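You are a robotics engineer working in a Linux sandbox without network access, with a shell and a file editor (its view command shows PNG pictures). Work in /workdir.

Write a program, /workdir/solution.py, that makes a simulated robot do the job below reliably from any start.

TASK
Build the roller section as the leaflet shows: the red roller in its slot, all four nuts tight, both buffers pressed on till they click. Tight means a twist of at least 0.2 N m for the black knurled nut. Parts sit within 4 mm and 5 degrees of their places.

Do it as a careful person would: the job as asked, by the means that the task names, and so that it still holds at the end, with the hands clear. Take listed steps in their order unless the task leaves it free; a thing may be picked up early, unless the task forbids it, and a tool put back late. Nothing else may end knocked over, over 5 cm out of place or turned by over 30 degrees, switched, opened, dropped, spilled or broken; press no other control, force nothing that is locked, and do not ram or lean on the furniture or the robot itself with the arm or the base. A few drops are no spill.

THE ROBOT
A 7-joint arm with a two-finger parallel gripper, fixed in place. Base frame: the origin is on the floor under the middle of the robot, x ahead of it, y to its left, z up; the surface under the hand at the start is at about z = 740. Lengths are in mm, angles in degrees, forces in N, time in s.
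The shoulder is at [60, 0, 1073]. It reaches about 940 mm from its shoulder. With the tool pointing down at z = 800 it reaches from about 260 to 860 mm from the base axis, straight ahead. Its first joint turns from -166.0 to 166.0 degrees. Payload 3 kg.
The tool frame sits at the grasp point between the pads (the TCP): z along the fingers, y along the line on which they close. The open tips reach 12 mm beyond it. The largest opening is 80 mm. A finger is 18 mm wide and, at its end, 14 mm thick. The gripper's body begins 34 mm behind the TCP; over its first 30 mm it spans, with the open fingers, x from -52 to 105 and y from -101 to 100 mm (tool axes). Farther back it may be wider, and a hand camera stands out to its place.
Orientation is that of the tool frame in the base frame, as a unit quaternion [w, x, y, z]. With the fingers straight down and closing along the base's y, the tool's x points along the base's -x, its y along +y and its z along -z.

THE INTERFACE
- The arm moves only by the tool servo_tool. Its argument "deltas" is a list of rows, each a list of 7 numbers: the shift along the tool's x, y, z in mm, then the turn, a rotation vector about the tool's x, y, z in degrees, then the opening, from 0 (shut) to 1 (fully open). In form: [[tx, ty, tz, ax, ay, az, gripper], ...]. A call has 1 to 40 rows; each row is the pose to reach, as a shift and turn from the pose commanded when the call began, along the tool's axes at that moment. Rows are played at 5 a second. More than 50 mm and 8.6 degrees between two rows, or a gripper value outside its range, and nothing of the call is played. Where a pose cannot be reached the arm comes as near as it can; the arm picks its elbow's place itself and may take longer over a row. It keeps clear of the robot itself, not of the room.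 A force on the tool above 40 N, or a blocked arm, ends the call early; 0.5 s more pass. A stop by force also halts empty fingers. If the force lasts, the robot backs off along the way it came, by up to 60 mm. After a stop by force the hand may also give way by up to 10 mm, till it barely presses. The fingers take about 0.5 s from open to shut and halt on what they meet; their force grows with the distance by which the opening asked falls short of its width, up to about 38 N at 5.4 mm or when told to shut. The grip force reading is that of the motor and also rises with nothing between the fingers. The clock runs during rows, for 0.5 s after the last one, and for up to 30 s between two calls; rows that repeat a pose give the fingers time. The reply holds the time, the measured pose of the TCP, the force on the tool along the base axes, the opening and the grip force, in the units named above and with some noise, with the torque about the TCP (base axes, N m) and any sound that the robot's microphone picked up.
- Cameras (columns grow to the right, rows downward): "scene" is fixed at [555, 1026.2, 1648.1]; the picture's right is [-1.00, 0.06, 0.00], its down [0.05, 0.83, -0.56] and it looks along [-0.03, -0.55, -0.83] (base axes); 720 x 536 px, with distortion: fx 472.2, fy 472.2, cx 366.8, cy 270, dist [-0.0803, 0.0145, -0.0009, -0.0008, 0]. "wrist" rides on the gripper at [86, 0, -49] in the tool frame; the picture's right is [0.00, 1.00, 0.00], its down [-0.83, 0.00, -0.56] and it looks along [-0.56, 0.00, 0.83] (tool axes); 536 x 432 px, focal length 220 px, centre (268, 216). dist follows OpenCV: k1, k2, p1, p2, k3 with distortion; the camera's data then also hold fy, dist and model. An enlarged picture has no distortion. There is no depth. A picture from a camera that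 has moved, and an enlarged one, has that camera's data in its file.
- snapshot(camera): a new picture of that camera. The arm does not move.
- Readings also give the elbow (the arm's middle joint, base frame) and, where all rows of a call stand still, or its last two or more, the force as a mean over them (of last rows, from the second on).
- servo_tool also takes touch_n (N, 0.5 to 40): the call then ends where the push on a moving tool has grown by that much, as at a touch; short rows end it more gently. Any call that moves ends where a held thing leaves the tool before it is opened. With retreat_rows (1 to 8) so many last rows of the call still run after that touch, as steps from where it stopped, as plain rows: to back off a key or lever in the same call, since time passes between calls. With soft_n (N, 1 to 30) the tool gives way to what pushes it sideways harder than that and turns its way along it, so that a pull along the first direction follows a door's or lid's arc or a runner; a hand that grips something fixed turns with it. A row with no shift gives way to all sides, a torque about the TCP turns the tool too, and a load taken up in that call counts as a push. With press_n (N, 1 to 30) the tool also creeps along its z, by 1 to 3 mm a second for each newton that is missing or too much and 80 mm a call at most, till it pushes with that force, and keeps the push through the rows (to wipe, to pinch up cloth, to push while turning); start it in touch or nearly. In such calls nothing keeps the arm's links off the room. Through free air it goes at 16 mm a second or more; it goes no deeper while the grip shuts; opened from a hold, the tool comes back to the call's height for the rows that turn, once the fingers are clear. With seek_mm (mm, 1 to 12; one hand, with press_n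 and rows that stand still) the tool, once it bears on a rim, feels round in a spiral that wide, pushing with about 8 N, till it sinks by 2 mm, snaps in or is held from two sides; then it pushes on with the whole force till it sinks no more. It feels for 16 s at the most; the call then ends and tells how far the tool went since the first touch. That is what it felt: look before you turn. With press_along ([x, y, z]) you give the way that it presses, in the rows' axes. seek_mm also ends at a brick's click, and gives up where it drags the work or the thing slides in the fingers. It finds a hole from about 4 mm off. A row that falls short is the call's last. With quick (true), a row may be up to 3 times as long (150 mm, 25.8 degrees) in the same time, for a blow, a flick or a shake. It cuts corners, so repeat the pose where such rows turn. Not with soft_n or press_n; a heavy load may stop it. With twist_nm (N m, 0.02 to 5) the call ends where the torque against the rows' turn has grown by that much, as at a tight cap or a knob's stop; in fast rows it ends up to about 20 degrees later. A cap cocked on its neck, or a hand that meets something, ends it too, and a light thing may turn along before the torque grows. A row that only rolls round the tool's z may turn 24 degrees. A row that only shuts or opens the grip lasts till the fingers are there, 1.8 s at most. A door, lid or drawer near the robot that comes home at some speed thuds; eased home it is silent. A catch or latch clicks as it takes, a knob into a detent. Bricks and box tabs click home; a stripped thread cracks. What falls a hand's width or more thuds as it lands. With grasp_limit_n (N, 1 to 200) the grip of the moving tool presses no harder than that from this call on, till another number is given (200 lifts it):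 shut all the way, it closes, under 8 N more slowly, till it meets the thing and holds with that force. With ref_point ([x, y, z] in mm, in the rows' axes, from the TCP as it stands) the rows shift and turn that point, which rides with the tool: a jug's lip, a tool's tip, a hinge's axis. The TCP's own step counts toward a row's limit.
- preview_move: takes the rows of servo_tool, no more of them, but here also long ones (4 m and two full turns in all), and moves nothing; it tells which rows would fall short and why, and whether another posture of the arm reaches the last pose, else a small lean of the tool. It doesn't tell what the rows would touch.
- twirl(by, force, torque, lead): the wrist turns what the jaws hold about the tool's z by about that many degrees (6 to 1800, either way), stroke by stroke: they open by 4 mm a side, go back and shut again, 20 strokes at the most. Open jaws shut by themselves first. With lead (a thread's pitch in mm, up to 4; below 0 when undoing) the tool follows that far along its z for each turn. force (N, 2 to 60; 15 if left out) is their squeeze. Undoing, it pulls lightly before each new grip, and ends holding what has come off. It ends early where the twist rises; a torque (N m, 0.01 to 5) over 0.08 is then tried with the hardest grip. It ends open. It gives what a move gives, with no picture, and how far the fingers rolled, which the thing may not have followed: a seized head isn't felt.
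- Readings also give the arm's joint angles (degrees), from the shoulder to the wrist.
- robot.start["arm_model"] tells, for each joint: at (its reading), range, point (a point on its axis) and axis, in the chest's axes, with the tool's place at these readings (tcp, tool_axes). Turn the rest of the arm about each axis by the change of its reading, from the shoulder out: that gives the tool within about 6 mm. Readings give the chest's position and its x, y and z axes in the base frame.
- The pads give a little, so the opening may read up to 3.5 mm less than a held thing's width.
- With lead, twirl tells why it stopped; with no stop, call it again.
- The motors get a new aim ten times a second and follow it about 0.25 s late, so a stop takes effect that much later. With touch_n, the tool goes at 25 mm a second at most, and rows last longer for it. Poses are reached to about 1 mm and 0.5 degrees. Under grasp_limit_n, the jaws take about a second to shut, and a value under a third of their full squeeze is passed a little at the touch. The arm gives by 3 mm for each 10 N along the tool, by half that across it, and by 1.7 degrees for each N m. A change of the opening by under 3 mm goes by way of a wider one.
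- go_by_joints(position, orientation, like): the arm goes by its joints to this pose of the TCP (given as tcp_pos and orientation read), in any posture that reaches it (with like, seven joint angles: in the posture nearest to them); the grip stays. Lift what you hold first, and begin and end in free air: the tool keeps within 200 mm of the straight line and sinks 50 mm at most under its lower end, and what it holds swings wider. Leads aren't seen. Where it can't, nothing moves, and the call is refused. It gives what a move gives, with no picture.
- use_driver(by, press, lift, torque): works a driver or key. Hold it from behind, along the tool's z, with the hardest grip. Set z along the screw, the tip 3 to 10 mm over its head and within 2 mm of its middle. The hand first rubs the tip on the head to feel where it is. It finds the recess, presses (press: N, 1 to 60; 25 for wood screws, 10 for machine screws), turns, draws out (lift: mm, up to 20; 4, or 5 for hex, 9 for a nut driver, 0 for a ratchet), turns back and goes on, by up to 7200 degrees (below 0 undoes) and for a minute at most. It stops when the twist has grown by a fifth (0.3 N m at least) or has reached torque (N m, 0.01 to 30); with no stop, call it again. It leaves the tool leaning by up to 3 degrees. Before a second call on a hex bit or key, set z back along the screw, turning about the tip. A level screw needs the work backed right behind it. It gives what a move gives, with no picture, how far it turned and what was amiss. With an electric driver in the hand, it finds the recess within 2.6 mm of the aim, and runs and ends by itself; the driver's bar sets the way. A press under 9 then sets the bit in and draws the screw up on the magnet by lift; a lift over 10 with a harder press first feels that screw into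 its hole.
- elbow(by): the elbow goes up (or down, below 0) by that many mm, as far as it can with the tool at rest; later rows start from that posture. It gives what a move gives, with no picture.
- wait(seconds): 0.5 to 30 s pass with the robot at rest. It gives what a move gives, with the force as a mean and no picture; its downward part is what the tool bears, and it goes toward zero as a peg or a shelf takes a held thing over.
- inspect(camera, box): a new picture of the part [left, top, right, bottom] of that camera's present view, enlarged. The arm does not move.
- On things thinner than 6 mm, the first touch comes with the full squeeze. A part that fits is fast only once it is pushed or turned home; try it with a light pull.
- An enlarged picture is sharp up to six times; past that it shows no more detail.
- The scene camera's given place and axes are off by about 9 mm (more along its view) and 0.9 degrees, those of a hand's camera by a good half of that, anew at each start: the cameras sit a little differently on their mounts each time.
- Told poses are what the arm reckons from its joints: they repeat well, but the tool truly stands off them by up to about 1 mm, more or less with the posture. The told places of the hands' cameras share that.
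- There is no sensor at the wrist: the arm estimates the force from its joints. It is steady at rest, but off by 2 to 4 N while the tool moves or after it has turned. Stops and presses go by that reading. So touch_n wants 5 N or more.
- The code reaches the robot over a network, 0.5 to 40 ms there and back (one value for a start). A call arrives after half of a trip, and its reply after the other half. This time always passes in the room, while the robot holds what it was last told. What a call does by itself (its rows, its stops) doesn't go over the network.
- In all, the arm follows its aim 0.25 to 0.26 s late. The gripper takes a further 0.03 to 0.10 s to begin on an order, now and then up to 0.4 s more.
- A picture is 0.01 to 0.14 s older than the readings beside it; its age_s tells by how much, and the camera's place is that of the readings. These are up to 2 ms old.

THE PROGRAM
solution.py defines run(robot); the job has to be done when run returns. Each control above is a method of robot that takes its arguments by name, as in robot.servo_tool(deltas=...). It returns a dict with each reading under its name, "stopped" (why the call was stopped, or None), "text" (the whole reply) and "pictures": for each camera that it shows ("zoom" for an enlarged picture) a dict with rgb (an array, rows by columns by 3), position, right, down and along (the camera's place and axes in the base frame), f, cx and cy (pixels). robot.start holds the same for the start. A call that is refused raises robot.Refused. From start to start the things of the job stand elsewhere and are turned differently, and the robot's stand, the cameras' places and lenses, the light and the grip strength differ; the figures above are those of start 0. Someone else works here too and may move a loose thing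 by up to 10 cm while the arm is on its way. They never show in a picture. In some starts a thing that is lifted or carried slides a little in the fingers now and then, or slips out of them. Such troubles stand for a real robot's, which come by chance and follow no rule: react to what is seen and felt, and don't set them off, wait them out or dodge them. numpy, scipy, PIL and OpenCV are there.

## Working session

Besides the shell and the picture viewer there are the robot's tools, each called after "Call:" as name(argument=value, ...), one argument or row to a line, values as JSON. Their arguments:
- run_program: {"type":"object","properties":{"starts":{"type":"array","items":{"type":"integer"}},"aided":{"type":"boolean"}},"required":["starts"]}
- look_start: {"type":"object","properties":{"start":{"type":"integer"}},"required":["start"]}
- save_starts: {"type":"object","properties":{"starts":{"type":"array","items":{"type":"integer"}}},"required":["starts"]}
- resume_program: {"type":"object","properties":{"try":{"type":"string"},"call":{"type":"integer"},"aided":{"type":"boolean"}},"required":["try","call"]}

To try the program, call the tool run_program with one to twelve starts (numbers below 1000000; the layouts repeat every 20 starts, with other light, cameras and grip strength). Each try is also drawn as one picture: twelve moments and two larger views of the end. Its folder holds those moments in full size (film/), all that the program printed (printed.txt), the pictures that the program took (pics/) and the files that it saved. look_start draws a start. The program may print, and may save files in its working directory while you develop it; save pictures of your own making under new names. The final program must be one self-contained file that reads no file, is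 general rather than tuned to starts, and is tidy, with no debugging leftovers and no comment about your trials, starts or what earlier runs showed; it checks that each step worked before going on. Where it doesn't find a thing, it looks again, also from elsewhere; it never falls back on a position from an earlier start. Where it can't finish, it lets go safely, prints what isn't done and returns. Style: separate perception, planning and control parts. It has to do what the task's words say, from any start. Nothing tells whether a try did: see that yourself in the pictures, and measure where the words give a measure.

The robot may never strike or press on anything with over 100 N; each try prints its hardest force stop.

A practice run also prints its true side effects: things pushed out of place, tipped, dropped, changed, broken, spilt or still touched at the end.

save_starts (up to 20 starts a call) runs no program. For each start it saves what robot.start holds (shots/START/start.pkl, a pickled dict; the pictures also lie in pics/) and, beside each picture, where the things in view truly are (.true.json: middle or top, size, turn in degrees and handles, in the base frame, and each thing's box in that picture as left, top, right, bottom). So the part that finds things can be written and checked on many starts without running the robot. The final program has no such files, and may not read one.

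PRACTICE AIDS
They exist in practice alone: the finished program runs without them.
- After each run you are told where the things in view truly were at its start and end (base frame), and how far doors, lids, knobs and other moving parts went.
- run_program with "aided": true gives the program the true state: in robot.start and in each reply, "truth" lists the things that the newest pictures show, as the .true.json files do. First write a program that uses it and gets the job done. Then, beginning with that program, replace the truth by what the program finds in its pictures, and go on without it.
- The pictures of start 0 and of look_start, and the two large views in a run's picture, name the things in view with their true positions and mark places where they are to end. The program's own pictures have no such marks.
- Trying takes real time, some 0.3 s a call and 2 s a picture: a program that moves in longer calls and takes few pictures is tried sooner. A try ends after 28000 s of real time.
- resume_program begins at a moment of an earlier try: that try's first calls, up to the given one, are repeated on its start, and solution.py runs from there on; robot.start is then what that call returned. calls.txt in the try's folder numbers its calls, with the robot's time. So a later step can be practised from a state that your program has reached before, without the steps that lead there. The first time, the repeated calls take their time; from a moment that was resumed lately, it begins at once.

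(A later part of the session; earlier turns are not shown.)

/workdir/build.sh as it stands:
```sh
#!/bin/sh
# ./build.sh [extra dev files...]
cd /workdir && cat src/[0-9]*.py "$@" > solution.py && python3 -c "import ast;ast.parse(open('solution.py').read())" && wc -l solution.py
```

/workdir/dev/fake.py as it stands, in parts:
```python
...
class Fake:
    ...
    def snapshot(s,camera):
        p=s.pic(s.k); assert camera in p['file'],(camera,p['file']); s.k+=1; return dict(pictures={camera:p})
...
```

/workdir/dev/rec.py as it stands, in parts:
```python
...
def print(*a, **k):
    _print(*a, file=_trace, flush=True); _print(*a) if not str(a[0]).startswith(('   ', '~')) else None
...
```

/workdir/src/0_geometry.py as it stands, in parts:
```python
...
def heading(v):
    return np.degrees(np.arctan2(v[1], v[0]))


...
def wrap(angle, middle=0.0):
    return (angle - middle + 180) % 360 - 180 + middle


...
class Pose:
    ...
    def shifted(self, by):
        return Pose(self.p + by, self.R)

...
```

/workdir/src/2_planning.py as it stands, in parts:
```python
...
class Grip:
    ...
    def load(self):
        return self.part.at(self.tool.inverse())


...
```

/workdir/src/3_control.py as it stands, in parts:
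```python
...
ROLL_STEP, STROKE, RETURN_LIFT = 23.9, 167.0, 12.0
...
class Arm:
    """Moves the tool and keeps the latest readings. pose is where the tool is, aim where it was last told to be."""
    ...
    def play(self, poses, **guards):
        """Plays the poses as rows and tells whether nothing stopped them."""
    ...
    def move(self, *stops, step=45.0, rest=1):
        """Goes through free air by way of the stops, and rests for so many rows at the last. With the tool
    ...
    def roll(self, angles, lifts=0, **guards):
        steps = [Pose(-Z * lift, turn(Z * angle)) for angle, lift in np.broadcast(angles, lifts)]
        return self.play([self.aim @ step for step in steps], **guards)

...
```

Call:
run_program(
  starts=[820010,820111,820212,820313,820415,820516,820617,820718,820819,820901,821007,821114],
)

```text
start 820010: the program ran to its end; ended at 1378 s after 774 calls; force stops 0; side effects: none; picture: runs/082_start820010/film.png
truly, at the start (base frame, mm): grey drum roller middle [695.0, 90.0, 770.0], turned 135.0 degrees; grey drum roller middle [599.0, 186.0, 770.0], turned 135.0 degrees; grey drum roller middle [827.0, 170.0, 770.0], turned 135.0 degrees; red brake roller middle [647.0, 138.0, 770.0], turned 135.0 degrees; grey drum roller middle [779.0, 218.0, 770.0], turned 135.0 degrees; blue keeper bar middle [436.0, 414.0, 758.0], turned 138.0 degrees; blue keeper bar middle [395.0, 370.0, 758.0], turned 135.0 degrees; black knurled nut middle [367.0, 664.0, 753.0], turned 139.0 degrees; black knurled nut middle [319.0, 716.0, 753.0], turned 153.0 degrees; yellow end buffer middle [288.0, 751.0, 768.0], turned 133.0 degrees; black knurled nut middle [340.0, 629.0, 753.0], turned 135.0 degrees; black knurled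 nut middle [301.0, 668.0, 753.0], turned 135.0 degrees; yellow end buffer middle [259.0, 706.0, 768.0], turned 137.0 degrees; leaflet middle [313.0, 254.0, 873.0], turned 132.0 degrees
truly, at the end (base frame, mm): grey drum roller middle [650.0, 349.0, 782.0], turned 135.0 degrees; grey drum roller middle [605.0, 394.0, 782.0], turned 135.0 degrees; grey drum roller middle [559.0, 440.0, 782.0], turned 135.0 degrees; red brake roller middle [514.0, 485.0, 782.0], turned 135.0 degrees; grey drum roller middle [469.0, 530.0, 782.0], turned 135.0 degrees; blue keeper bar middle [591.0, 471.0, 790.0], turned 135.0 degrees; blue keeper bar middle [526.0, 407.0, 790.0], turned 135.0 degrees; black knurled nut middle [722.0, 339.0, 800.0], turned 121.0 degrees; black knurled nut middle [459.0, 602.0, 800.0], turned 136.0 degrees; yellow end buffer middle [421.0, 602.0, 810.0], turned 133.0 degrees; black knurled nut middle [395.0, 538.0, 800.0], turned 120.0 degrees; black knurled nut middle [658.0, 275.0, 800.0], turned 118.0 degrees; yellow end buffer middle [395.0, 576.0, 810.0], turned 93.0 degrees; leaflet middle [313.0, 254.0, 873.0], turned 132.0 degrees
bar 2: the part slipped out of the fingers
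nut 1: the nut is not where it was
nut 3: the part slipped out of the fingers
The roller section is built.

start 820111: the program ran to its end; ended at 1182 s after 715 calls; force stops 0; side effects: none; picture: runs/082_start820111/film.png
truly, at the start (base frame, mm): grey drum roller middle [695.0, 90.0, 770.0], turned 135.0 degrees; grey drum roller middle [599.0, 186.0, 770.0], turned 135.0 degrees; grey drum roller middle [827.0, 170.0, 770.0], turned 135.0 degrees; red brake roller middle [647.0, 138.0, 770.0], turned 135.0 degrees; grey drum roller middle [779.0, 218.0, 770.0], turned 135.0 degrees; blue keeper bar middle [445.0, 422.0, 758.0], turned 134.0 degrees; blue keeper bar middle [388.0, 369.0, 758.0], turned 133.0 degrees; black knurled nut middle [383.0, 671.0, 753.0], turned 135.0 degrees; black knurled nut middle [339.0, 690.0, 753.0], turned 134.0 degrees; yellow end buffer middle [319.0, 746.0, 768.0], turned 139.0 degrees; black knurled nut middle [351.0, 642.0, 753.0], turned 133.0 degrees; black knurled nut middle [279.0, 679.0, 753.0], turned 123.0 degrees; yellow end buffer middle [258.0, 723.0, 768.0], turned 138.0 degrees; leaflet middle [336.0, 215.0, 873.0], turned 135.0 degrees
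truly, at the end (base frame, mm): grey drum roller middle [650.0, 349.0, 782.0], turned 135.0 degrees; grey drum roller middle [605.0, 394.0, 782.0], turned 135.0 degrees; grey drum roller middle [560.0, 439.0, 782.0], turned 135.0 degrees; red brake roller middle [515.0, 484.0, 782.0], turned 135.0 degrees; grey drum roller middle [469.0, 530.0, 782.0], turned 135.0 degrees; blue keeper bar middle [591.0, 471.0, 790.0], turned 135.0 degrees; blue keeper bar middle [526.0, 406.0, 790.0], turned 135.0 degrees; black knurled nut middle [722.0, 339.0, 800.0], turned 116.0 degrees; black knurled nut middle [459.0, 602.0, 800.0], turned 114.0 degrees; yellow end buffer middle [422.0, 602.0, 810.0], turned 139.0 degrees; black knurled nut middle [658.0, 275.0, 800.0], turned 98.0 degrees; black knurled nut middle [395.0, 538.0, 800.0], turned 104.0 degrees; yellow end buffer middle [395.0, 576.0, 810.0], turned 96.0 degrees; leaflet middle [336.0, 215.0, 873.0], turned 135.0 degrees
buffer 1: the buffer is not where it was
The roller section is built.

start 820212: the program ran to its end; ended at 1186 s after 673 calls; force stops 0; side effects: none; picture: runs/082_start820212/film.png
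truly, at the start (base frame, mm): grey drum roller middle [695.0, 90.0, 770.0], turned 135.0 degrees; grey drum roller middle [599.0, 186.0, 770.0], turned 135.0 degrees; grey drum roller middle [827.0, 170.0, 770.0], turned 135.0 degrees; red brake roller middle [647.0, 138.0, 770.0], turned 135.0 degrees; grey drum roller middle [779.0, 218.0, 770.0], turned 135.0 degrees; blue keeper bar middle [396.0, 440.0, 758.0], turned 133.0 degrees; blue keeper bar middle [367.0, 394.0, 758.0], turned 133.0 degrees; black knurled nut middle [383.0, 672.0, 753.0], turned 136.0 degrees; black knurled nut middle [329.0, 704.0, 753.0], turned 131.0 degrees; yellow end buffer middle [294.0, 737.0, 768.0], turned 137.0 degrees; black knurled nut middle [340.0, 629.0, 753.0], turned 135.0 degrees; black knurled nut middle [302.0, 668.0, 753.0], turned 132.0 degrees; yellow end buffer middle [261.0, 708.0, 768.0], turned 135.0 degrees; leaflet middle [314.0, 250.0, 873.0], turned 134.0 degrees
truly, at the end (base frame, mm): grey drum roller middle [650.0, 348.0, 782.0], turned 135.0 degrees; grey drum roller middle [605.0, 394.0, 782.0], turned 135.0 degrees; grey drum roller middle [560.0, 439.0, 782.0], turned 135.0 degrees; red brake roller middle [514.0, 484.0, 782.0], turned 135.0 degrees; grey drum roller middle [469.0, 529.0, 782.0], turned 135.0 degrees; blue keeper bar middle [592.0, 470.0, 790.0], turned 135.0 degrees; blue keeper bar middle [527.0, 406.0, 790.0], turned 135.0 degrees; black knurled nut middle [722.0, 339.0, 800.0], turned 113.0 degrees; black knurled nut middle [459.0, 602.0, 800.0], turned 109.0 degrees; yellow end buffer middle [422.0, 602.0, 810.0], turned 139.0 degrees; black knurled nut middle [658.0, 275.0, 800.0], turned 96.0 degrees; black knurled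 nut middle [395.0, 538.0, 800.0], turned 109.0 degrees; yellow end buffer middle [395.0, 576.0, 810.0], turned 99.0 degrees; leaflet middle [314.0, 250.0, 873.0], turned 134.0 degrees
The roller section is built.

start 820313: the program ran to its end; ended at 1286 s after 767 calls; force stops 0; side effects: none; picture: runs/082_start820313/film.png
truly, at the start (base frame, mm): grey drum roller middle [695.0, 90.0, 770.0], turned 135.0 degrees; grey drum roller middle [599.0, 186.0, 770.0], turned 135.0 degrees; grey drum roller middle [827.0, 170.0, 770.0], turned 135.0 degrees; red brake roller middle [647.0, 138.0, 770.0], turned 135.0 degrees; grey drum roller middle [779.0, 218.0, 770.0], turned 135.0 degrees; blue keeper bar middle [421.0, 411.0, 758.0], turned 137.0 degrees; blue keeper bar middle [346.0, 378.0, 748.0], turned 132.0 degrees; black knurled nut middle [380.0, 654.0, 753.0], turned 131.0 degrees; black knurled nut middle [342.0, 693.0, 753.0], turned 122.0 degrees; yellow end buffer middle [303.0, 748.0, 768.0], turned 125.0 degrees; black knurled nut middle [340.0, 629.0, 753.0], turned 135.0 degrees; black knurled nut middle [284.0, 672.0, 753.0], turned 135.0 degrees; yellow end buffer middle [246.0, 713.0, 768.0], turned 136.0 degrees; leaflet middle [323.0, 230.0, 873.0], turned 135.0 degrees
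truly, at the end (base frame, mm): grey drum roller middle [650.0, 348.0, 782.0], turned 135.0 degrees; grey drum roller middle [605.0, 394.0, 782.0], turned 135.0 degrees; grey drum roller middle [560.0, 439.0, 782.0], turned 135.0 degrees; red brake roller middle [514.0, 485.0, 782.0], turned 135.0 degrees; grey drum roller middle [469.0, 529.0, 782.0], turned 135.0 degrees; blue keeper bar middle [591.0, 471.0, 790.0], turned 135.0 degrees; blue keeper bar middle [527.0, 406.0, 790.0], turned 135.0 degrees; black knurled nut middle [722.0, 339.0, 800.0], turned -80.0 degrees; black knurled nut middle [459.0, 602.0, 800.0], turned 103.0 degrees; yellow end buffer middle [422.0, 602.0, 810.0], turned 125.0 degrees; black knurled nut middle [658.0, 275.0, 800.0], turned 115.0 degrees; black knurled nut middle [395.0, 538.0, 800.0], turned 113.0 degrees; yellow end buffer middle [395.0, 576.0, 810.0], turned 92.0 degrees; leaflet middle [323.0, 230.0, 873.0], turned 135.0 degrees
nut 1: nut 1 has not taken the thread, so it is to be turned over
nut 1: the nut is not where it was
The roller section is built.

start 820415: the program ran to its end; ended at 1147 s after 695 calls; force stops 0; side effects: none; picture: runs/082_start820415/film.png
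truly, at the start (base frame, mm): grey drum roller middle [695.0, 90.0, 770.0], turned 135.0 degrees; grey drum roller middle [599.0, 186.0, 770.0], turned 135.0 degrees; grey drum roller middle [827.0, 170.0, 770.0], turned 135.0 degrees; red brake roller middle [647.0, 138.0, 770.0], turned 135.0 degrees; grey drum roller middle [779.0, 218.0, 770.0], turned 135.0 degrees; blue keeper bar middle [427.0, 411.0, 758.0], turned 138.0 degrees; blue keeper bar middle [378.0, 368.0, 753.0], turned 140.0 degrees; black knurled nut middle [368.0, 664.0, 753.0], turned 130.0 degrees; black knurled nut middle [343.0, 710.0, 753.0], turned 142.0 degrees; yellow end buffer middle [305.0, 749.0, 768.0], turned 160.0 degrees; black knurled nut middle [340.0, 629.0, 753.0], turned 135.0 degrees; black knurled nut middle [301.0, 668.0, 753.0], turned 135.0 degrees; yellow end buffer middle [278.0, 706.0, 768.0], turned 139.0 degrees; leaflet middle [370.0, 178.0, 873.0], turned 134.0 degrees
truly, at the end (base frame, mm): grey drum roller middle [650.0, 349.0, 782.0], turned 135.0 degrees; grey drum roller middle [605.0, 394.0, 782.0], turned 135.0 degrees; grey drum roller middle [559.0, 440.0, 782.0], turned 135.0 degrees; red brake roller middle [514.0, 484.0, 782.0], turned 135.0 degrees; grey drum roller middle [469.0, 530.0, 782.0], turned 135.0 degrees; blue keeper bar middle [591.0, 471.0, 790.0], turned 135.0 degrees; blue keeper bar middle [527.0, 406.0, 790.0], turned 135.0 degrees; black knurled nut middle [722.0, 339.0, 800.0], turned 111.0 degrees; black knurled nut middle [459.0, 602.0, 800.0], turned 122.0 degrees; yellow end buffer middle [421.0, 602.0, 810.0], turned 159.0 degrees; black knurled nut middle [658.0, 275.0, 800.0], turned 114.0 degrees; black knurled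 nut middle [395.0, 538.0, 800.0], turned 115.0 degrees; yellow end buffer middle [395.0, 576.0, 810.0], turned 95.0 degrees; leaflet middle [370.0, 178.0, 873.0], turned 134.0 degrees
The roller section is built.

start 820516: the program ran to its end; ended at 1244 s after 737 calls; force stops 0; side effects: none; picture: runs/082_start820516/film.png
truly, at the start (base frame, mm): grey drum roller middle [695.0, 90.0, 770.0], turned 135.0 degrees; grey drum roller middle [599.0, 186.0, 770.0], turned 135.0 degrees; grey drum roller middle [827.0, 170.0, 770.0], turned 135.0 degrees; red brake roller middle [647.0, 138.0, 770.0], turned 135.0 degrees; grey drum roller middle [779.0, 218.0, 770.0], turned 135.0 degrees; blue keeper bar middle [420.0, 415.0, 758.0], turned 132.0 degrees; blue keeper bar middle [376.0, 354.0, 748.0], turned 136.0 degrees; black knurled nut middle [381.0, 670.0, 753.0], turned 141.0 degrees; black knurled nut middle [333.0, 724.0, 753.0], turned 118.0 degrees; yellow end buffer middle [283.0, 750.0, 768.0], turned 137.0 degrees; black knurled nut middle [340.0, 629.0, 753.0], turned 135.0 degrees; black knurled nut middle [315.0, 674.0, 753.0], turned 139.0 degrees; yellow end buffer middle [261.0, 690.0, 768.0], turned 135.0 degrees; leaflet middle [340.0, 220.0, 873.0], turned 135.0 degrees
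truly, at the end (base frame, mm): grey drum roller middle [605.0, 394.0, 782.0], turned 135.0 degrees; grey drum roller middle [650.0, 349.0, 782.0], turned 135.0 degrees; grey drum roller middle [559.0, 439.0, 782.0], turned 135.0 degrees; red brake roller middle [514.0, 485.0, 782.0], turned 135.0 degrees; grey drum roller middle [469.0, 529.0, 782.0], turned 135.0 degrees; blue keeper bar middle [591.0, 471.0, 790.0], turned 135.0 degrees; blue keeper bar middle [526.0, 406.0, 790.0], turned 135.0 degrees; black knurled nut middle [722.0, 339.0, 800.0], turned 119.0 degrees; black knurled nut middle [459.0, 602.0, 800.0], turned 97.0 degrees; yellow end buffer middle [422.0, 602.0, 810.0], turned 135.0 degrees; black knurled nut middle [658.0, 275.0, 800.0], turned 113.0 degrees; black knurled nut middle [395.0, 538.0, 800.0], turned 116.0 degrees; yellow end buffer middle [395.0, 576.0, 810.0], turned -180.0 degrees; leaflet middle [340.0, 220.0, 873.0], turned 135.0 degrees
buffer 1: the buffer is not where it was
The roller section is built.

start 820617: the program ran to its end; ended at 1212 s after 707 calls; force stops 0; side effects: none; picture: runs/082_start820617/film.png
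truly, at the start (base frame, mm): grey drum roller middle [695.0, 90.0, 770.0], turned 135.0 degrees; grey drum roller middle [599.0, 186.0, 770.0], turned 135.0 degrees; grey drum roller middle [827.0, 170.0, 770.0], turned 135.0 degrees; red brake roller middle [647.0, 138.0, 770.0], turned 135.0 degrees; grey drum roller middle [779.0, 218.0, 770.0], turned 135.0 degrees; blue keeper bar middle [430.0, 416.0, 758.0], turned 135.0 degrees; blue keeper bar middle [387.0, 374.0, 758.0], turned 132.0 degrees; black knurled nut middle [383.0, 671.0, 753.0], turned 135.0 degrees; black knurled nut middle [331.0, 725.0, 753.0], turned 117.0 degrees; yellow end buffer middle [305.0, 767.0, 768.0], turned 139.0 degrees; black knurled nut middle [340.0, 629.0, 753.0], turned 135.0 degrees; black knurled nut middle [291.0, 685.0, 753.0], turned 111.0 degrees; yellow end buffer middle [260.0, 726.0, 768.0], turned 137.0 degrees; leaflet middle [340.0, 220.0, 873.0], turned 135.0 degrees
truly, at the end (base frame, mm): grey drum roller middle [650.0, 349.0, 782.0], turned 135.0 degrees; grey drum roller middle [605.0, 394.0, 782.0], turned 135.0 degrees; grey drum roller middle [560.0, 439.0, 782.0], turned 135.0 degrees; red brake roller middle [515.0, 484.0, 782.0], turned 135.0 degrees; grey drum roller middle [469.0, 529.0, 782.0], turned 135.0 degrees; blue keeper bar middle [592.0, 470.0, 790.0], turned 135.0 degrees; blue keeper bar middle [527.0, 406.0, 790.0], turned 135.0 degrees; black knurled nut middle [722.0, 339.0, 800.0], turned 115.0 degrees; black knurled nut middle [459.0, 602.0, 800.0], turned 97.0 degrees; yellow end buffer middle [422.0, 602.0, 810.0], turned 139.0 degrees; black knurled nut middle [658.0, 275.0, 800.0], turned 115.0 degrees; black knurled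 nut middle [395.0, 538.0, 800.0], turned 94.0 degrees; yellow end buffer middle [395.0, 576.0, 810.0], turned -178.0 degrees; leaflet middle [340.0, 220.0, 873.0], turned 135.0 degrees
The roller section is built.

start 820718: the program ran to its end; ended at 1225 s after 747 calls; force stops 0; side effects: none; picture: runs/082_start820718/film.png
truly, at the start (base frame, mm): grey drum roller middle [695.0, 90.0, 770.0], turned 135.0 degrees; grey drum roller middle [599.0, 186.0, 770.0], turned 135.0 degrees; grey drum roller middle [827.0, 170.0, 770.0], turned 135.0 degrees; red brake roller middle [647.0, 138.0, 770.0], turned 135.0 degrees; grey drum roller middle [779.0, 218.0, 770.0], turned 135.0 degrees; blue keeper bar middle [400.0, 431.0, 758.0], turned 134.0 degrees; blue keeper bar middle [357.0, 383.0, 752.0], turned 138.0 degrees; black knurled nut middle [377.0, 653.0, 753.0], turned 132.0 degrees; black knurled nut middle [345.0, 685.0, 753.0], turned 129.0 degrees; yellow end buffer middle [289.0, 745.0, 768.0], turned 134.0 degrees; black knurled nut middle [340.0, 629.0, 753.0], turned 135.0 degrees; black knurled nut middle [301.0, 668.0, 753.0], turned 135.0 degrees; yellow end buffer middle [260.0, 692.0, 768.0], turned 142.0 degrees; leaflet middle [351.0, 201.0, 873.0], turned 135.0 degrees
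truly, at the end (base frame, mm): grey drum roller middle [650.0, 349.0, 782.0], turned 135.0 degrees; grey drum roller middle [605.0, 394.0, 782.0], turned 135.0 degrees; grey drum roller middle [559.0, 439.0, 782.0], turned 135.0 degrees; red brake roller middle [514.0, 485.0, 782.0], turned 135.0 degrees; grey drum roller middle [469.0, 529.0, 782.0], turned 135.0 degrees; blue keeper bar middle [591.0, 471.0, 790.0], turned 135.0 degrees; blue keeper bar middle [527.0, 406.0, 790.0], turned 135.0 degrees; black knurled nut middle [722.0, 339.0, 800.0], turned 113.0 degrees; black knurled nut middle [459.0, 602.0, 800.0], turned 110.0 degrees; yellow end buffer middle [422.0, 602.0, 810.0], turned 133.0 degrees; black knurled nut middle [658.0, 275.0, 800.0], turned 116.0 degrees; black knurled nut middle [395.0, 538.0, 800.0], turned 115.0 degrees; yellow end buffer middle [395.0, 576.0, 810.0], turned 98.0 degrees; leaflet middle [351.0, 201.0, 873.0], turned 135.0 degrees
The roller section is built.

start 820819: the program ran to its end; ended at 1265 s after 750 calls; force stops 0; side effects: none; picture: runs/082_start820819/film.png
truly, at the start (base frame, mm): grey drum roller middle [695.0, 90.0, 770.0], turned 135.0 degrees; grey drum roller middle [599.0, 186.0, 770.0], turned 135.0 degrees; grey drum roller middle [827.0, 170.0, 770.0], turned 135.0 degrees; red brake roller middle [647.0, 138.0, 770.0], turned 135.0 degrees; grey drum roller middle [779.0, 218.0, 770.0], turned 135.0 degrees; blue keeper bar middle [420.0, 408.0, 758.0], turned 135.0 degrees; blue keeper bar middle [393.0, 341.0, 744.0], turned 134.0 degrees; black knurled nut middle [397.0, 679.0, 753.0], turned 135.0 degrees; black knurled nut middle [357.0, 701.0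, 753.0], turned 138.0 degrees; yellow end buffer middle [302.0, 770.0, 768.0], turned 140.0 degrees; black knurled nut middle [351.0, 642.0, 753.0], turned 127.0 degrees; black knurled nut middle [317.0, 675.0, 753.0], turned 132.0 degrees; yellow end buffer middle [279.0, 727.0, 768.0], turned 131.0 degrees; leaflet middle [340.0, 220.0, 873.0], turned 135.0 degrees
truly, at the end (base frame, mm): grey drum roller middle [650.0, 349.0, 782.0], turned 135.0 degrees; grey drum roller middle [605.0, 394.0, 782.0], turned 135.0 degrees; grey drum roller middle [560.0, 439.0, 782.0], turned 135.0 degrees; red brake roller middle [514.0, 484.0, 782.0], turned 135.0 degrees; grey drum roller middle [469.0, 529.0, 782.0], turned 135.0 degrees; blue keeper bar middle [591.0, 471.0, 790.0], turned 135.0 degrees; blue keeper bar middle [526.0, 407.0, 790.0], turned 135.0 degrees; black knurled nut middle [722.0, 339.0, 800.0], turned 113.0 degrees; black knurled nut middle [459.0, 602.0, 800.0], turned 120.0 degrees; yellow end buffer middle [422.0, 602.0, 810.0], turned 140.0 degrees; black knurled nut middle [658.0, 275.0, 800.0], turned 90.0 degrees; black knurled nut middle [395.0, 538.0, 800.0], turned 110.0 degrees; yellow end buffer middle [395.0, 576.0, 810.0], turned 176.0 degrees; leaflet middle [340.0, 220.0, 873.0], turned 135.0 degrees
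roller 5: the part slipped out of the fingers
The roller section is built.

start 820901: the program ran to its end; ended at 1235 s after 714 calls; force stops 0; side effects: none; picture: runs/082_start820901/film.png
truly, at the start (base frame, mm): grey drum roller middle [555.0, -428.0, 770.0], turned 90.0 degrees; grey drum roller middle [555.0, -292.0, 770.0], turned 90.0 degrees; grey drum roller middle [705.0, -464.0, 770.0], turned 90.0 degrees; red brake roller middle [555.0, -360.0, 770.0], turned 90.0 degrees; grey drum roller middle [705.0, -396.0, 770.0], turned 90.0 degrees; blue keeper bar middle [591.0, 23.0, 758.0], turned 87.0 degrees; blue keeper bar middle [535.0, 29.0, 758.0], turned 88.0 degrees; black knurled nut middle [754.0, 217.0, 753.0], turned 85.0 degrees; black knurled nut middle [729.0, 274.0, 753.0], turned 95.0 degrees; yellow end buffer middle [758.0, 325.0, 768.0], turned 81.0 degrees; black knurled nut middle [702.0, 206.0, 753.0], turned 91.0 degrees; black knurled nut middle [685.0, 260.0, 753.0], turned 90.0 degrees; yellow end buffer middle [692.0, 330.0, 768.0], turned 83.0 degrees; leaflet middle [392.0, -70.0, 873.0], turned 89.0 degrees
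truly, at the end (base frame, mm): grey drum roller middle [706.0, -213.0, 782.0], turned 90.0 degrees; grey drum roller middle [706.0, -149.0, 782.0], turned 90.0 degrees; grey drum roller middle [706.0, -85.0, 782.0], turned 90.0 degrees; red brake roller middle [706.0, -21.0, 782.0], turned 90.0 degrees; grey drum roller middle [706.0, 43.0, 782.0], turned 90.0 degrees; blue keeper bar middle [751.0, -84.0, 790.0], turned 90.0 degrees; blue keeper bar middle [659.0, -86.0, 790.0], turned 90.0 degrees; black knurled nut middle [750.0, -271.0, 800.0], turned 61.0 degrees; black knurled nut middle [750.0, 101.0, 800.0], turned 72.0 degrees; yellow end buffer middle [724.0, 128.0, 810.0], turned 85.0 degrees; black knurled nut middle [660.0, -271.0, 800.0], turned 53.0 degrees; black knurled nut middle [660.0, 101.0, 800.0], turned 81.0 degrees; yellow end buffer middle [686.0, 128.0, 810.0], turned 37.0 degrees; leaflet middle [392.0, -70.0, 873.0], turned 89.0 degrees
bar 2: the part slipped out of the fingers
The roller section is built.

start 821007: the program ran to its end; ended at 1656 s after 1143 calls; force stops 1, the hardest at 40 N; side effects: none; picture: runs/082_start821007/film.png
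truly, at the start (base frame, mm): grey drum roller middle [555.0, -428.0, 770.0], turned 90.0 degrees; grey drum roller middle [555.0, -292.0, 770.0], turned 90.0 degrees; grey drum roller middle [705.0, -464.0, 770.0], turned 90.0 degrees; red brake roller middle [555.0, -360.0, 770.0], turned 90.0 degrees; grey drum roller middle [705.0, -396.0, 770.0], turned 90.0 degrees; blue keeper bar middle [589.0, -9.0, 758.0], turned 90.0 degrees; blue keeper bar middle [513.0, 21.0, 744.0], turned 91.0 degrees; black knurled nut middle [728.0, 214.0, 753.0], turned 95.0 degrees; black knurled nut middle [745.0, 260.0, 753.0], turned 90.0 degrees; yellow end buffer middle [759.0, 325.0, 768.0], turned 90.0 degrees; black knurled nut middle [685.0, 204.0, 753.0], turned 90.0 degrees; black knurled nut middle [685.0, 260.0, 753.0], turned 90.0 degrees; yellow end buffer middle [698.0, 306.0, 768.0], turned 112.0 degrees
truly, at the end (base frame, mm): grey drum roller middle [706.0, -213.0, 782.0], turned 90.0 degrees; grey drum roller middle [706.0, -149.0, 782.0], turned 90.0 degrees; grey drum roller middle [706.0, -85.0, 782.0], turned 90.0 degrees; red brake roller middle [706.0, -21.0, 782.0], turned 90.0 degrees; grey drum roller middle [706.0, 43.0, 782.0], turned 90.0 degrees; blue keeper bar middle [751.0, -85.0, 790.0], turned 90.0 degrees; blue keeper bar middle [660.0, -86.0, 790.0], turned 90.0 degrees; black knurled nut middle [750.0, 101.0, 800.0], turned 61.0 degrees; black knurled nut middle [750.0, -271.0, 800.0], turned 61.0 degrees; yellow end buffer middle [724.0, 128.0, 810.0], turned 90.0 degrees; black knurled nut middle [660.0, -271.0, 800.0], turned 61.0 degrees; black knurled nut middle [660.0, 101.0, 800.0], turned 61.0 degrees; yellow end buffer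 middle [686.0, 128.0, 810.0], turned 158.0 degrees; leaflet middle [388.0, -67.0, 873.0], turned 90.0 degrees
nut 2: nut 2 did not come tight
The roller section is built.

start 821114: the program ran to its end; ended at 1209 s after 734 calls; force stops 0; side effects: none; picture: runs/082_start821114/film.png
truly, at the start (base frame, mm): grey drum roller middle [555.0, -428.0, 770.0], turned 90.0 degrees; grey drum roller middle [555.0, -292.0, 770.0], turned 90.0 degrees; grey drum roller middle [705.0, -464.0, 770.0], turned 90.0 degrees; red brake roller middle [555.0, -360.0, 770.0], turned 90.0 degrees; grey drum roller middle [705.0, -396.0, 770.0], turned 90.0 degrees; blue keeper bar middle [598.0, -10.0, 758.0], turned 90.0 degrees; blue keeper bar middle [551.0, -4.0, 758.0], turned 91.0 degrees; black knurled nut middle [732.0, 216.0, 753.0], turned 88.0 degrees; black knurled nut middle [745.0, 260.0, 753.0], turned 90.0 degrees; yellow end buffer middle [725.0, 303.0, 768.0], turned 90.0 degrees; black knurled nut middle [673.0, 218.0, 753.0], turned 86.0 degrees; black knurled nut middle [685.0, 260.0, 753.0], turned 90.0 degrees; yellow end buffer middle [670.0, 301.0, 768.0], turned 93.0 degrees; leaflet middle [396.0, -85.0, 873.0], turned 90.0 degrees
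truly, at the end (base frame, mm): grey drum roller middle [706.0, -213.0, 782.0], turned 90.0 degrees; grey drum roller middle [706.0, -149.0, 782.0], turned 90.0 degrees; grey drum roller middle [706.0, -85.0, 782.0], turned 90.0 degrees; red brake roller middle [706.0, -21.0, 782.0], turned 90.0 degrees; grey drum roller middle [706.0, 43.0, 782.0], turned 90.0 degrees; blue keeper bar middle [751.0, -85.0, 790.0], turned 90.0 degrees; blue keeper bar middle [660.0, -84.0, 790.0], turned 90.0 degrees; black knurled nut middle [750.0, 101.0, 800.0], turned 68.0 degrees; black knurled nut middle [750.0, -271.0, 800.0], turned 70.0 degrees; yellow end buffer middle [724.0, 128.0, 810.0], turned 90.0 degrees; black knurled nut middle [660.0, -271.0, 800.0], turned 67.0 degrees; black knurled nut middle [660.0, 101.0, 800.0], turned 70.0 degrees; yellow end buffer middle [686.0, 128.0, 810.0], turned 138.0 degrees; leaflet middle [396.0, -85.0, 873.0], turned 90.0 degrees
The roller section is built.
```

```bash
cd /workdir; python3 - <<'E'
for r in ('082_start821007',):
    L=[l.split() for l in open(f'runs/{r}/calls.txt')]
    t0=0; out=[]
    for l in L:
        t=float(l[1]); out.append((int(l[0]),round(t-t0,1),l[3][:4], t)); t0=t
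    s=''; run=0
    for n,d,k,t in out[265:1100]:
        if k not in('snap','insp') and d<=0.9: run+=1; continue
        if run: s+=f' [{run}]'; run=0
        if k in('snap','insp'): s+=f' <{k[0]}{n}>'
        else: s+=f' {n}:{d}' if n%10==0 or d>=4 else f' {d}'
    print(s)
E
grep -l -i "crack" runs/*/trace.txt runs/*/printed.txt | head; ls dev
```

```text
 <s266> <i267> <i268> <i269> 270:3.2 <i271> 1.8 <i273> 1.3 2.7 <s276> 2.5 1.3 1.8 280:12.6 1.5 1.1 <i283> 1.2 2.5 1.3 2.5 2.4 <i289> 290:1.9 2.2 1.1 1.9 3.1 1.1 1.9 3.7 1.1 2.1 300:3.3 1.2 1.9 3.5 1.1 1.9 3.7 1.2 1.9 3.5 310:1.3 1.9 3.5 1.1 1.9 3.1 1.1 1.9 3.4 1.1 320:1.9 3.7 1.1 1.9 3.5 1.2 1.9 3.5 1.1 1.9 330:3.5 1.1 2.7 3.1 1.1 [11] 2.1 2.3 1.1 [11] 360:2.1 2.9 1.1 [19] 2.1 2.7 1.1 2.8 3.1 1.1 [10] 2.1 2.3 400:1.1 [19] 420:2.1 3.2 1.1 2.3 3.1 1.1 [13] 2.1 440:2.9 1.1 [13] 2.1 2.5 1.1 [3] 2.1 2.7 2.5 <i464> 3.8 <i466> 2.0 <i468> 2.7 470:2.7 <s471> 2.5 1.4 1.7 3.4 1.5 1.1 <i478> 1.2 480:2.7 1.3 2.5 483:4.5 <i484> 1.9 2.1 1.3 1.9 3.6 490:1.1 1.9 3.5 1.1 1.9 3.5 1.2 1.9 3.5 1.1 500:1.9 3.1 1.1 2.0 3.1 1.1 1.9 3.1 1.2 1.9 510:2.9 1.1 1.9 3.7 1.1 2.0 3.5 1.1 2.0 3.7 520:1.1 1.9 3.1 1.3 1.9 3.1 1.3 2.3 3.1 1.1 [19] 2.1 550:2.7 1.1 1.9 3.1 1.1 [9] 2.1 2.8 1.1 [9] 2.1 3.2 1.2 [19] 2.1 2.5 600:1.1 1.4 2.7 1.1 1.5 [11] 1.5 [6] 2.2 2.8 1.2 [19] 2.1 2.9 1.1 2.3 3.1 650:1.2 [10] 2.1 2.3 2.5 1.1 1.2 <i666> 1.9 2.5 1.4 670:1.6 [1] 1.3 1.1 1.9 3.1 1.1 2.0 3.1 1.1 680:3.1 3.1 1.1 3.5 3.5 1.1 2.0 3.1 1.1 [13] 2.0 2.6 1.1 [13] 2.1 2.6 720:1.1 1.6 [10] 2.1 3.3 2.5 <i735> 3.3 <i737> 2.0 <i739> 740:2.4 [1] 2.6 <s743> 2.6 1.3 1.7 747:14.4 2.1 1.5 750:1.1 <i751> 1.2 2.7 1.3 2.5 3.2 <i757> 1.9 2.1 760:1.4 1.9 3.3 1.1 1.9 3.1 1.1 1.9 3.3 1.2 770:1.9 3.9 1.1 1.9 3.5 1.1 1.9 3.6 1.1 2.0 780:3.5 1.1 1.9 3.5 1.3 2.1 3.7 1.1 1.9 3.5 790:1.1 1.9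 3.6 1.1 1.9 3.3 1.3 1.9 3.3 1.1 800:2.7 3.1 1.1 [19] 2.1 3.6 1.1 2.7 3.1 1.1 [11] 2.1 840:2.5 1.1 [19] 2.1 3.1 1.1 2.7 3.2 1.3 [10] 2.1 3.0 1.1 [12] 2.1 2.3 1.1 [12] 2.0 2.6 2.5 <i910> 911:4.2 <i912> 2.0 <i914> 1.2 2.7 <s917> 2.6 1.3 920:1.7 921:4.5 1.5 1.1 <i924> 1.1 1.1 2.7 1.4 2.5 930:3.2 <i931> 1.9 2.1 1.4 1.8 3.8 1.1 1.9 3.5 940:1.1 1.9 3.6 1.1 1.9 2.9 1.1 2.0 3.1 1.1 950:1.9 3.1 1.1 1.9 3.1 1.3 1.9 3.8 1.3 1.9 960:3.3 1.1 1.9 963:4.0 1.1 1.9 3.3 1.1 1.9 3.9 970:1.1 1.9 3.5 1.9 1.9 3.2 1.1 [9] 2.1 3.0 1.1 [2] 1.4 [16] 2.1 3.3 1010:1.1 2.3 2.9 1.1 [11] 2.1 2.7 1.1 [19] 2.1 2.6 1.0 1050:3.2 3.0 1.1 [13] 2.1 2.5 1.1 [11] 1080:2.1 3.0 1.1 [3] 2.1 2.3 2.5 <i1089> 1090:3.3 <i1091> 1.8 1.0 <i1094> 1.2 2.7 <s1097> 2.6 1.3 1100:1.7
C.pkl
back.py
back2.py
c1.py
c2.py
c3.py
c4.py
c5.py
c6.py
cal.py
d1.py
d2.py
d3.py
d4.py
d5.py
d6.py
drop.py
dropat.py
e1.py
e2.py
e3.py
e4.py
e5.py
e6.py
ed.py
f1.py
f2.py
fake.py
flip.py
fp.py
fp0.py
gaps.py
grips.sh
h1.py
lib0.py
lie.py
load.py
m1.py
m2.py
m3.py
m4.py
m5.py
midway.py
mk.sh
mkdrop.sh
mont.py
nutmap.py
nutmap2.py
nuts.py
p1.py
p2.py
p3.py
p4.py
p5.py
p6.py
p7.py
probe.py
q1.py
q2.py
q3.py
q4.py
q5.py
q6.py
rec.py
slips.py
t1.py
tidy.sh
tr.sh
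v.py
wind.py
x_nut.py
```

```bash
cd /workdir && sed -n 328,337p runs/082_start821007/calls.txt && cat > dev/slipprobe.py <<'E'


def run(robot):
    class R:
        start = robot.start
        def servo_tool(s, **k):
            s.last = robot.servo_tool(**k); h = re.findall(r'heard:.*', s.last['text'])
            if h or s.last['stopped']: print('   !', h, s.last['stopped'])
            return s.last
    r = R(); arm = Arm(r); start = arm.aim
    print(robot.start['text'])
    for stroke, grip in enumerate((30, 30, 30, 22, 22)):
        arm.opening = 0
        arm.play([start] * 3, grasp_limit_n=grip)
        rows = [(arm.width, r.last['moment'][2], r.last['gripper_force'], r.last['force'][2], arm.pose.p[2])]
        for _ in range(24):
            arm.roll([3]); rows.append((arm.width, r.last['moment'][2], r.last['gripper_force'], r.last['force'][2], arm.pose.p[2]))
        for name, col in zip(('w', 'Mz', 'grip', 'Fz', 'z'), zip(*rows)):
            print(stroke, grip, name, ' '.join(f'{v:.2f}' if name == 'Mz' else f'{v:.1f}' for v in col))
        turned, arm.opening = wrap(heading(start.x) - heading(arm.aim.x), 90), 32
        back = np.linspace(0, -turned, int(abs(turned) / ROLL_STEP) + 2)
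        arm.roll([0, 0, *back, -turned, -turned], RETURN_LIFT * np.r_[0, 0, np.ones(len(back)), 0.4, 0])
    arm.move(arm.aim.shifted(Z * 60), step=15)
    robot.snapshot(camera='wrist')
E
./build.sh dev/slipprobe.py
```

```text
328 555.9 s servo_tool
329 557.8 s servo_tool
330 561.3 s servo_tool
331 562.4 s servo_tool
332 565.1 s servo_tool
333 568.2 s servo_tool
334 569.3 s servo_tool
335 570.0 s servo_tool
336 570.8 s servo_tool
337 571.5 s servo_tool
1995 solution.py
```

Call:
resume_program(
  try="082_start821007",
  call=333,
)

```text
start 821007: the program ran to its end; ended at 676 s after 132 calls; force stops 0; side effects: none; picture: runs/083_start821007/film.png
truly, at the start (base frame, mm): grey drum roller middle [555.0, -428.0, 770.0], turned 90.0 degrees; grey drum roller middle [555.0, -292.0, 770.0], turned 90.0 degrees; grey drum roller middle [705.0, -464.0, 770.0], turned 90.0 degrees; red brake roller middle [555.0, -360.0, 770.0], turned 90.0 degrees; grey drum roller middle [705.0, -396.0, 770.0], turned 90.0 degrees; blue keeper bar middle [589.0, -9.0, 758.0], turned 90.0 degrees; blue keeper bar middle [513.0, 21.0, 744.0], turned 91.0 degrees; black knurled nut middle [728.0, 214.0, 753.0], turned 95.0 degrees; black knurled nut middle [745.0, 260.0, 753.0], turned 90.0 degrees; yellow end buffer middle [759.0, 325.0, 768.0], turned 90.0 degrees; black knurled nut middle [685.0, 204.0, 753.0], turned 90.0 degrees; black knurled nut middle [685.0, 260.0, 753.0], turned 90.0 degrees; yellow end buffer middle [698.0, 306.0, 768.0], turned 112.0 degrees
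truly, at the end (base frame, mm): grey drum roller middle [706.0, -213.0, 782.0], turned 90.0 degrees; grey drum roller middle [706.0, -149.0, 782.0], turned 90.0 degrees; grey drum roller middle [706.0, -85.0, 782.0], turned 90.0 degrees; red brake roller middle [706.0, -21.0, 782.0], turned 90.0 degrees; grey drum roller middle [706.0, 43.0, 782.0], turned 90.0 degrees; blue keeper bar middle [751.0, -85.0, 790.0], turned 90.0 degrees; blue keeper bar middle [660.0, -86.0, 791.0], turned 90.0 degrees; black knurled nut middle [728.0, 214.0, 753.0], turned 95.0 degrees; black knurled nut middle [750.0, -271.0, 800.0], turned 64.0 degrees; yellow end buffer middle [759.0, 325.0, 768.0], turned 90.0 degrees; black knurled nut middle [685.0, 204.0, 753.0], turned 90.0 degrees; black knurled nut middle [685.0, 260.0, 753.0], turned 90.0 degrees; yellow end buffer middle [698.0, 306.0, 768.0], turned 112.0 degrees; leaflet middle [388.0, -67.0, 873.0], turned 90.0 degrees
0.26 0.35 0.33 0.16 0.04
1 30 grip 33.5 32.9 33.3 33.1 32.9 33.0 33.6 32.6 32.5 33.5 33.0 32.7 32.4 33.4 32.9 32.8 32.7 32.7 33.1 32.9 33.1 33.4 33.2 33.4 33.0
1 30 Fz 1.1 1.4 2.7 0.7 0.1 0.8 0.3 -0.1 -0.8 0.3 0.2 -0.2 -0.9 0.1 -1.0 -0.2 -2.3 -2.5 -2.1 -0.9 -0.9 -1.4 -1.7 -0.7 -0.7
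1 30 z 811.1 811.1 811.0 811.0 811.0 811.0 811.0 811.0 811.0 811.0 811.0 811.0 811.0 811.0 811.0 811.0 811.0 811.0 811.0 811.0 811.0 811.0 811.1 811.0 811.1
2 30 w 25.3 25.5 25.5 25.3 25.1 25.1 25.1 25.1 25.1 25.3 25.3 25.5 25.3 25.3 25.2 25.1 25.1 25.1 25.1 25.3 25.3 25.5 25.5 25.3 25.2
2 30 Mz 0.11 0.40 0.17 0.12 0.09 0.18 0.25 0.45 0.40 0.31 0.37 0.21 0.17 0.25 0.23 -0.07 0.16 0.49 0.41 0.29 0.19 0.25 0.15 0.18 0.22
2 30 grip 32.9 33.0 33.5 33.2 32.9 32.7 32.2 32.8 32.8 33.5 32.8 33.2 32.3 33.6 32.5 33.0 33.2 32.8 33.1 33.0 32.6 33.3 33.1 32.7 32.8
2 30 Fz -0.9 -0.8 1.1 -0.4 -0.9 -0.6 0.0 0.5 -0.3 0.6 1.2 1.7 -0.3 -0.4 -0.8 -1.7 -0.2 -1.2 1.1 -1.1 -0.7 -0.1 -1.3 -0.9 -1.0
2 30 z 810.6 810.6 810.5 810.5 810.5 810.5 810.5 810.5 810.5 810.6 810.6 810.6 810.6 810.5 810.4 810.4 810.7 810.7 810.7 810.4 810.4 810.4 810.4 810.4 810.3
3 22 w 25.8 25.8 25.8 25.6 25.5 25.3 25.2 25.2 25.3 25.6 25.8 25.8 25.8 25.6 25.5 25.3 25.2 25.2 25.3 25.6 25.8 25.8 25.8 25.8 25.5
3 22 Mz 0.09 0.17 -0.04 0.01 -0.24 -0.08 0.14 0.05 0.01 0.00 0.15 -0.02 0.19 0.01 0.09 0.18 0.01 0.15 0.11 0.02 0.09 0.02 -0.06 0.05 0.03
3 22 grip 19.0 19.1 18.6 18.5 18.8 17.6 17.4 17.3 18.0 18.9 18.4 19.1 19.1 18.6 18.2 17.8 17.6 17.0 17.6 18.8 18.8 18.8 19.5 18.8 18.4
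3 22 Fz -0.1 0.4 -0.2 -0.1 -0.7 -1.5 -1.6 -0.9 -0.7 -1.4 -3.0 -1.5 -1.5 -0.7 -0.4 -0.9 -1.2 -1.3 -1.3 -1.3 -1.0 -1.3 -0.3 -0.4 0.2
3 22 z 810.4 810.6 810.6 810.7 811.0 811.1 811.2 811.2 811.2 811.3 811.3 811.3 811.3 810.8 810.8 810.9 810.9 810.9 810.9 811.0 811.0 811.1 811.0 811.2 811.2
4 22 w 25.8 25.8 25.8 25.8 25.5 25.3 25.2 25.2 25.3 25.6 25.8 25.8 25.8 25.8 25.5 25.3 25.2 25.2 25.3 25.5 25.8 25.8 25.8 25.8 25.5
4 22 Mz 0.12 0.11 0.06 -0.01 0.00 -0.09 0.01 0.06 0.16 0.08 0.01 0.16 0.05 0.05 -0.13 -0.12 -0.05 0.03 0.24 0.20 0.16 0.13 0.13 0.03 0.27
4 22 grip 18.3 18.9 19.3 18.5 18.1 17.7 17.0 17.3 18.6 18.3 18.5 19.0 18.7 18.8 18.6 17.5 17.2 17.1 18.3 18.6 18.9 19.0 19.1 19.2 18.6
4 22 Fz 0.8 0.8 -1.7 -0.7 0.6 -1.0 -0.9 -0.7 0.2 -1.2 -1.0 -0.3 0.3 0.1 2.5 2.5 1.3 0.3 0.4 1.0 -0.2 -0.6 -0.4 -0.3 -0.3
4 22 z 811.5 811.5 811.6 811.6 811.6 811.6 811.5 811.6 811.5 811.4 811.4 811.4 811.4 811.3 811.3 811.2 811.3 811.3 811.2 811.2 811.1 811.0 811.1 811.0 811.0
```

```bash
cd /workdir && ./build.sh; grep -n -i -E "heard|!|crack" runs/083_start821007/printed.txt | head; grep -E " w " runs/083_start821007/printed.txt; python3 - <<'E'
import pickle, glob, numpy as np, collections, re
S=[]
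for f in sorted(glob.glob('runs/0[4-7]*/log.pkl')):
    try: L=pickle.load(open(f,'rb'))
    except Exception: continue
    i=0
    while i<len(L):
        n,kw,r=L[i]
        if n=='servo_tool' and kw.get('grasp_limit_n')==30 and i+1<len(L) and len(L[i+1][1].get('deltas',[]))==1:
            w=[r['gripper_width']]; m=[]; g=[]; j=i+1
            while j<len(L) and len(L[j][1].get('deltas',[]))==1: w.append(L[j][2]['gripper_width']); m.append(L[j][2]['moment'][2]); g.append(L[j][2]['gripper_force']); j+=1
            S.append((f.split('/')[1],i,np.array(w),np.mean(m),np.mean(g))); i=j
        else: i+=1
print(len(S), len({s[0] for s in S}))
full=[s for s in S if len(s[2])>=20]
print('no detection',len(full))
for s in full[-45:]:
    print(s[0],s[1],f'M {s[3]:.2f} g {s[4]:.0f}',' '.join(str(int(round((x-s[2].min())*10))) for x in s[2]))
print(np.percentile([s[4] for s in S],[0,5,50,95,100]))
E
```

```text
1971 solution.py
0 30 w 25.5 25.5 25.3 25.2 25.1 25.1 25.1 25.1 25.2 25.3 25.5 25.5 25.3 25.2 25.1 25.1 25.1 25.1 25.2 25.3 25.5 25.5 25.3 25.3 25.1
1 30 w 25.5 25.5 25.3 25.3 25.1 25.1 25.1 25.1 25.1 25.3 25.5 25.5 25.3 25.3 25.1 25.1 25.1 25.1 25.1 25.3 25.3 25.5 25.3 25.3 25.1
2 30 w 25.3 25.5 25.5 25.3 25.1 25.1 25.1 25.1 25.1 25.3 25.3 25.5 25.3 25.3 25.2 25.1 25.1 25.1 25.1 25.3 25.3 25.5 25.5 25.3 25.2
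3 22 w 25.8 25.8 25.8 25.6 25.5 25.3 25.2 25.2 25.3 25.6 25.8 25.8 25.8 25.6 25.5 25.3 25.2 25.2 25.3 25.6 25.8 25.8 25.8 25.8 25.5
4 22 w 25.8 25.8 25.8 25.8 25.5 25.3 25.2 25.2 25.3 25.6 25.8 25.8 25.8 25.8 25.5 25.3 25.2 25.2 25.3 25.5 25.8 25.8 25.8 25.8 25.5
483 42
no detection 16
042_start112 325 M 0.13 g 30 8 8 8 8 5 3 3 3 5 8 5 5 5 5 3 0 0 0 0 3
046_start132 343 M 0.18 g 23 8 8 8 7 5 4 3 3 3 4 5 5 5 5 3 1 1 0 1 3
046_start132 583 M 0.25 g 23 7 7 6 4 3 2 2 2 3 4 4 4 4 2 0 0 0 2 3 4
052_start143 430 M 0.20 g 26 4 2 2 0 0 0 0 0 2 2 4 2 2 0 0 0 0 0 2 2
052_start143 468 M 0.15 g 27 2 4 2 2 0 0 0 0 0 2 2 4 2 2 0 0 0 0 0 2
052_start143 493 M 0.26 g 27 2 4 2 2 0 0 0 0 0 0 2 2 2 2 0 0 0 0 0 0
052_start143 568 M 0.15 g 27 4 4 4 4 4 2 2 2 2 2 4 4 4 4 4 2 2 0 0 2
052_start143 719 M 0.22 g 27 2 2 0 0 0 0 0 2 2 2 2 2 0 0 0 0 0 0 2 4
052_start143 849 M 0.18 g 27 6 4 4 2 2 2 2 2 4 4 6 4 4 2 2 2 0 2 4 4
052_start143 871 M 0.19 g 27 2 4 2 0 0 0 0 0 0 2 2 2 2 0 0 0 0 0 0 2
052_start143 896 M 0.27 g 27 2 4 2 2 0 0 0 0 0 2 2 4 2 2 0 0 0 0 0 2
052_start143 921 M 0.15 g 27 4 6 6 4 2 2 2 2 2 2 4 4 4 4 4 2 2 0 2 2
052_start143 960 M 0.11 g 27 4 4 6 4 4 2 2 2 2 2 4 4 4 4 4 2 2 0 2 2
052_start143 1035 M 0.21 g 27 4 6 6 8 6 6 4 2 2 2 2 4 4 4 4 4 2 0 0 0
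079_start306 327 M 0.25 g 26 6 6 6 6 4 2 2 2 2 4 4 4 4 4 2 2 0 0 0 2
079_start306 368 M 0.09 g 27 4 4 6 6 6 4 4 2 2 2 4 4 4 4 4 2 0 0 0 0
[20.8    21.7575 25.98   30.1    31.0875]
```

```bash
cd /workdir && ./build.sh && cmp solution.py backup/solution_074.py && echo same; ls runs | grep -E "start93[01][0-9]{3}$"
```

```text
1971 solution.py
same
```

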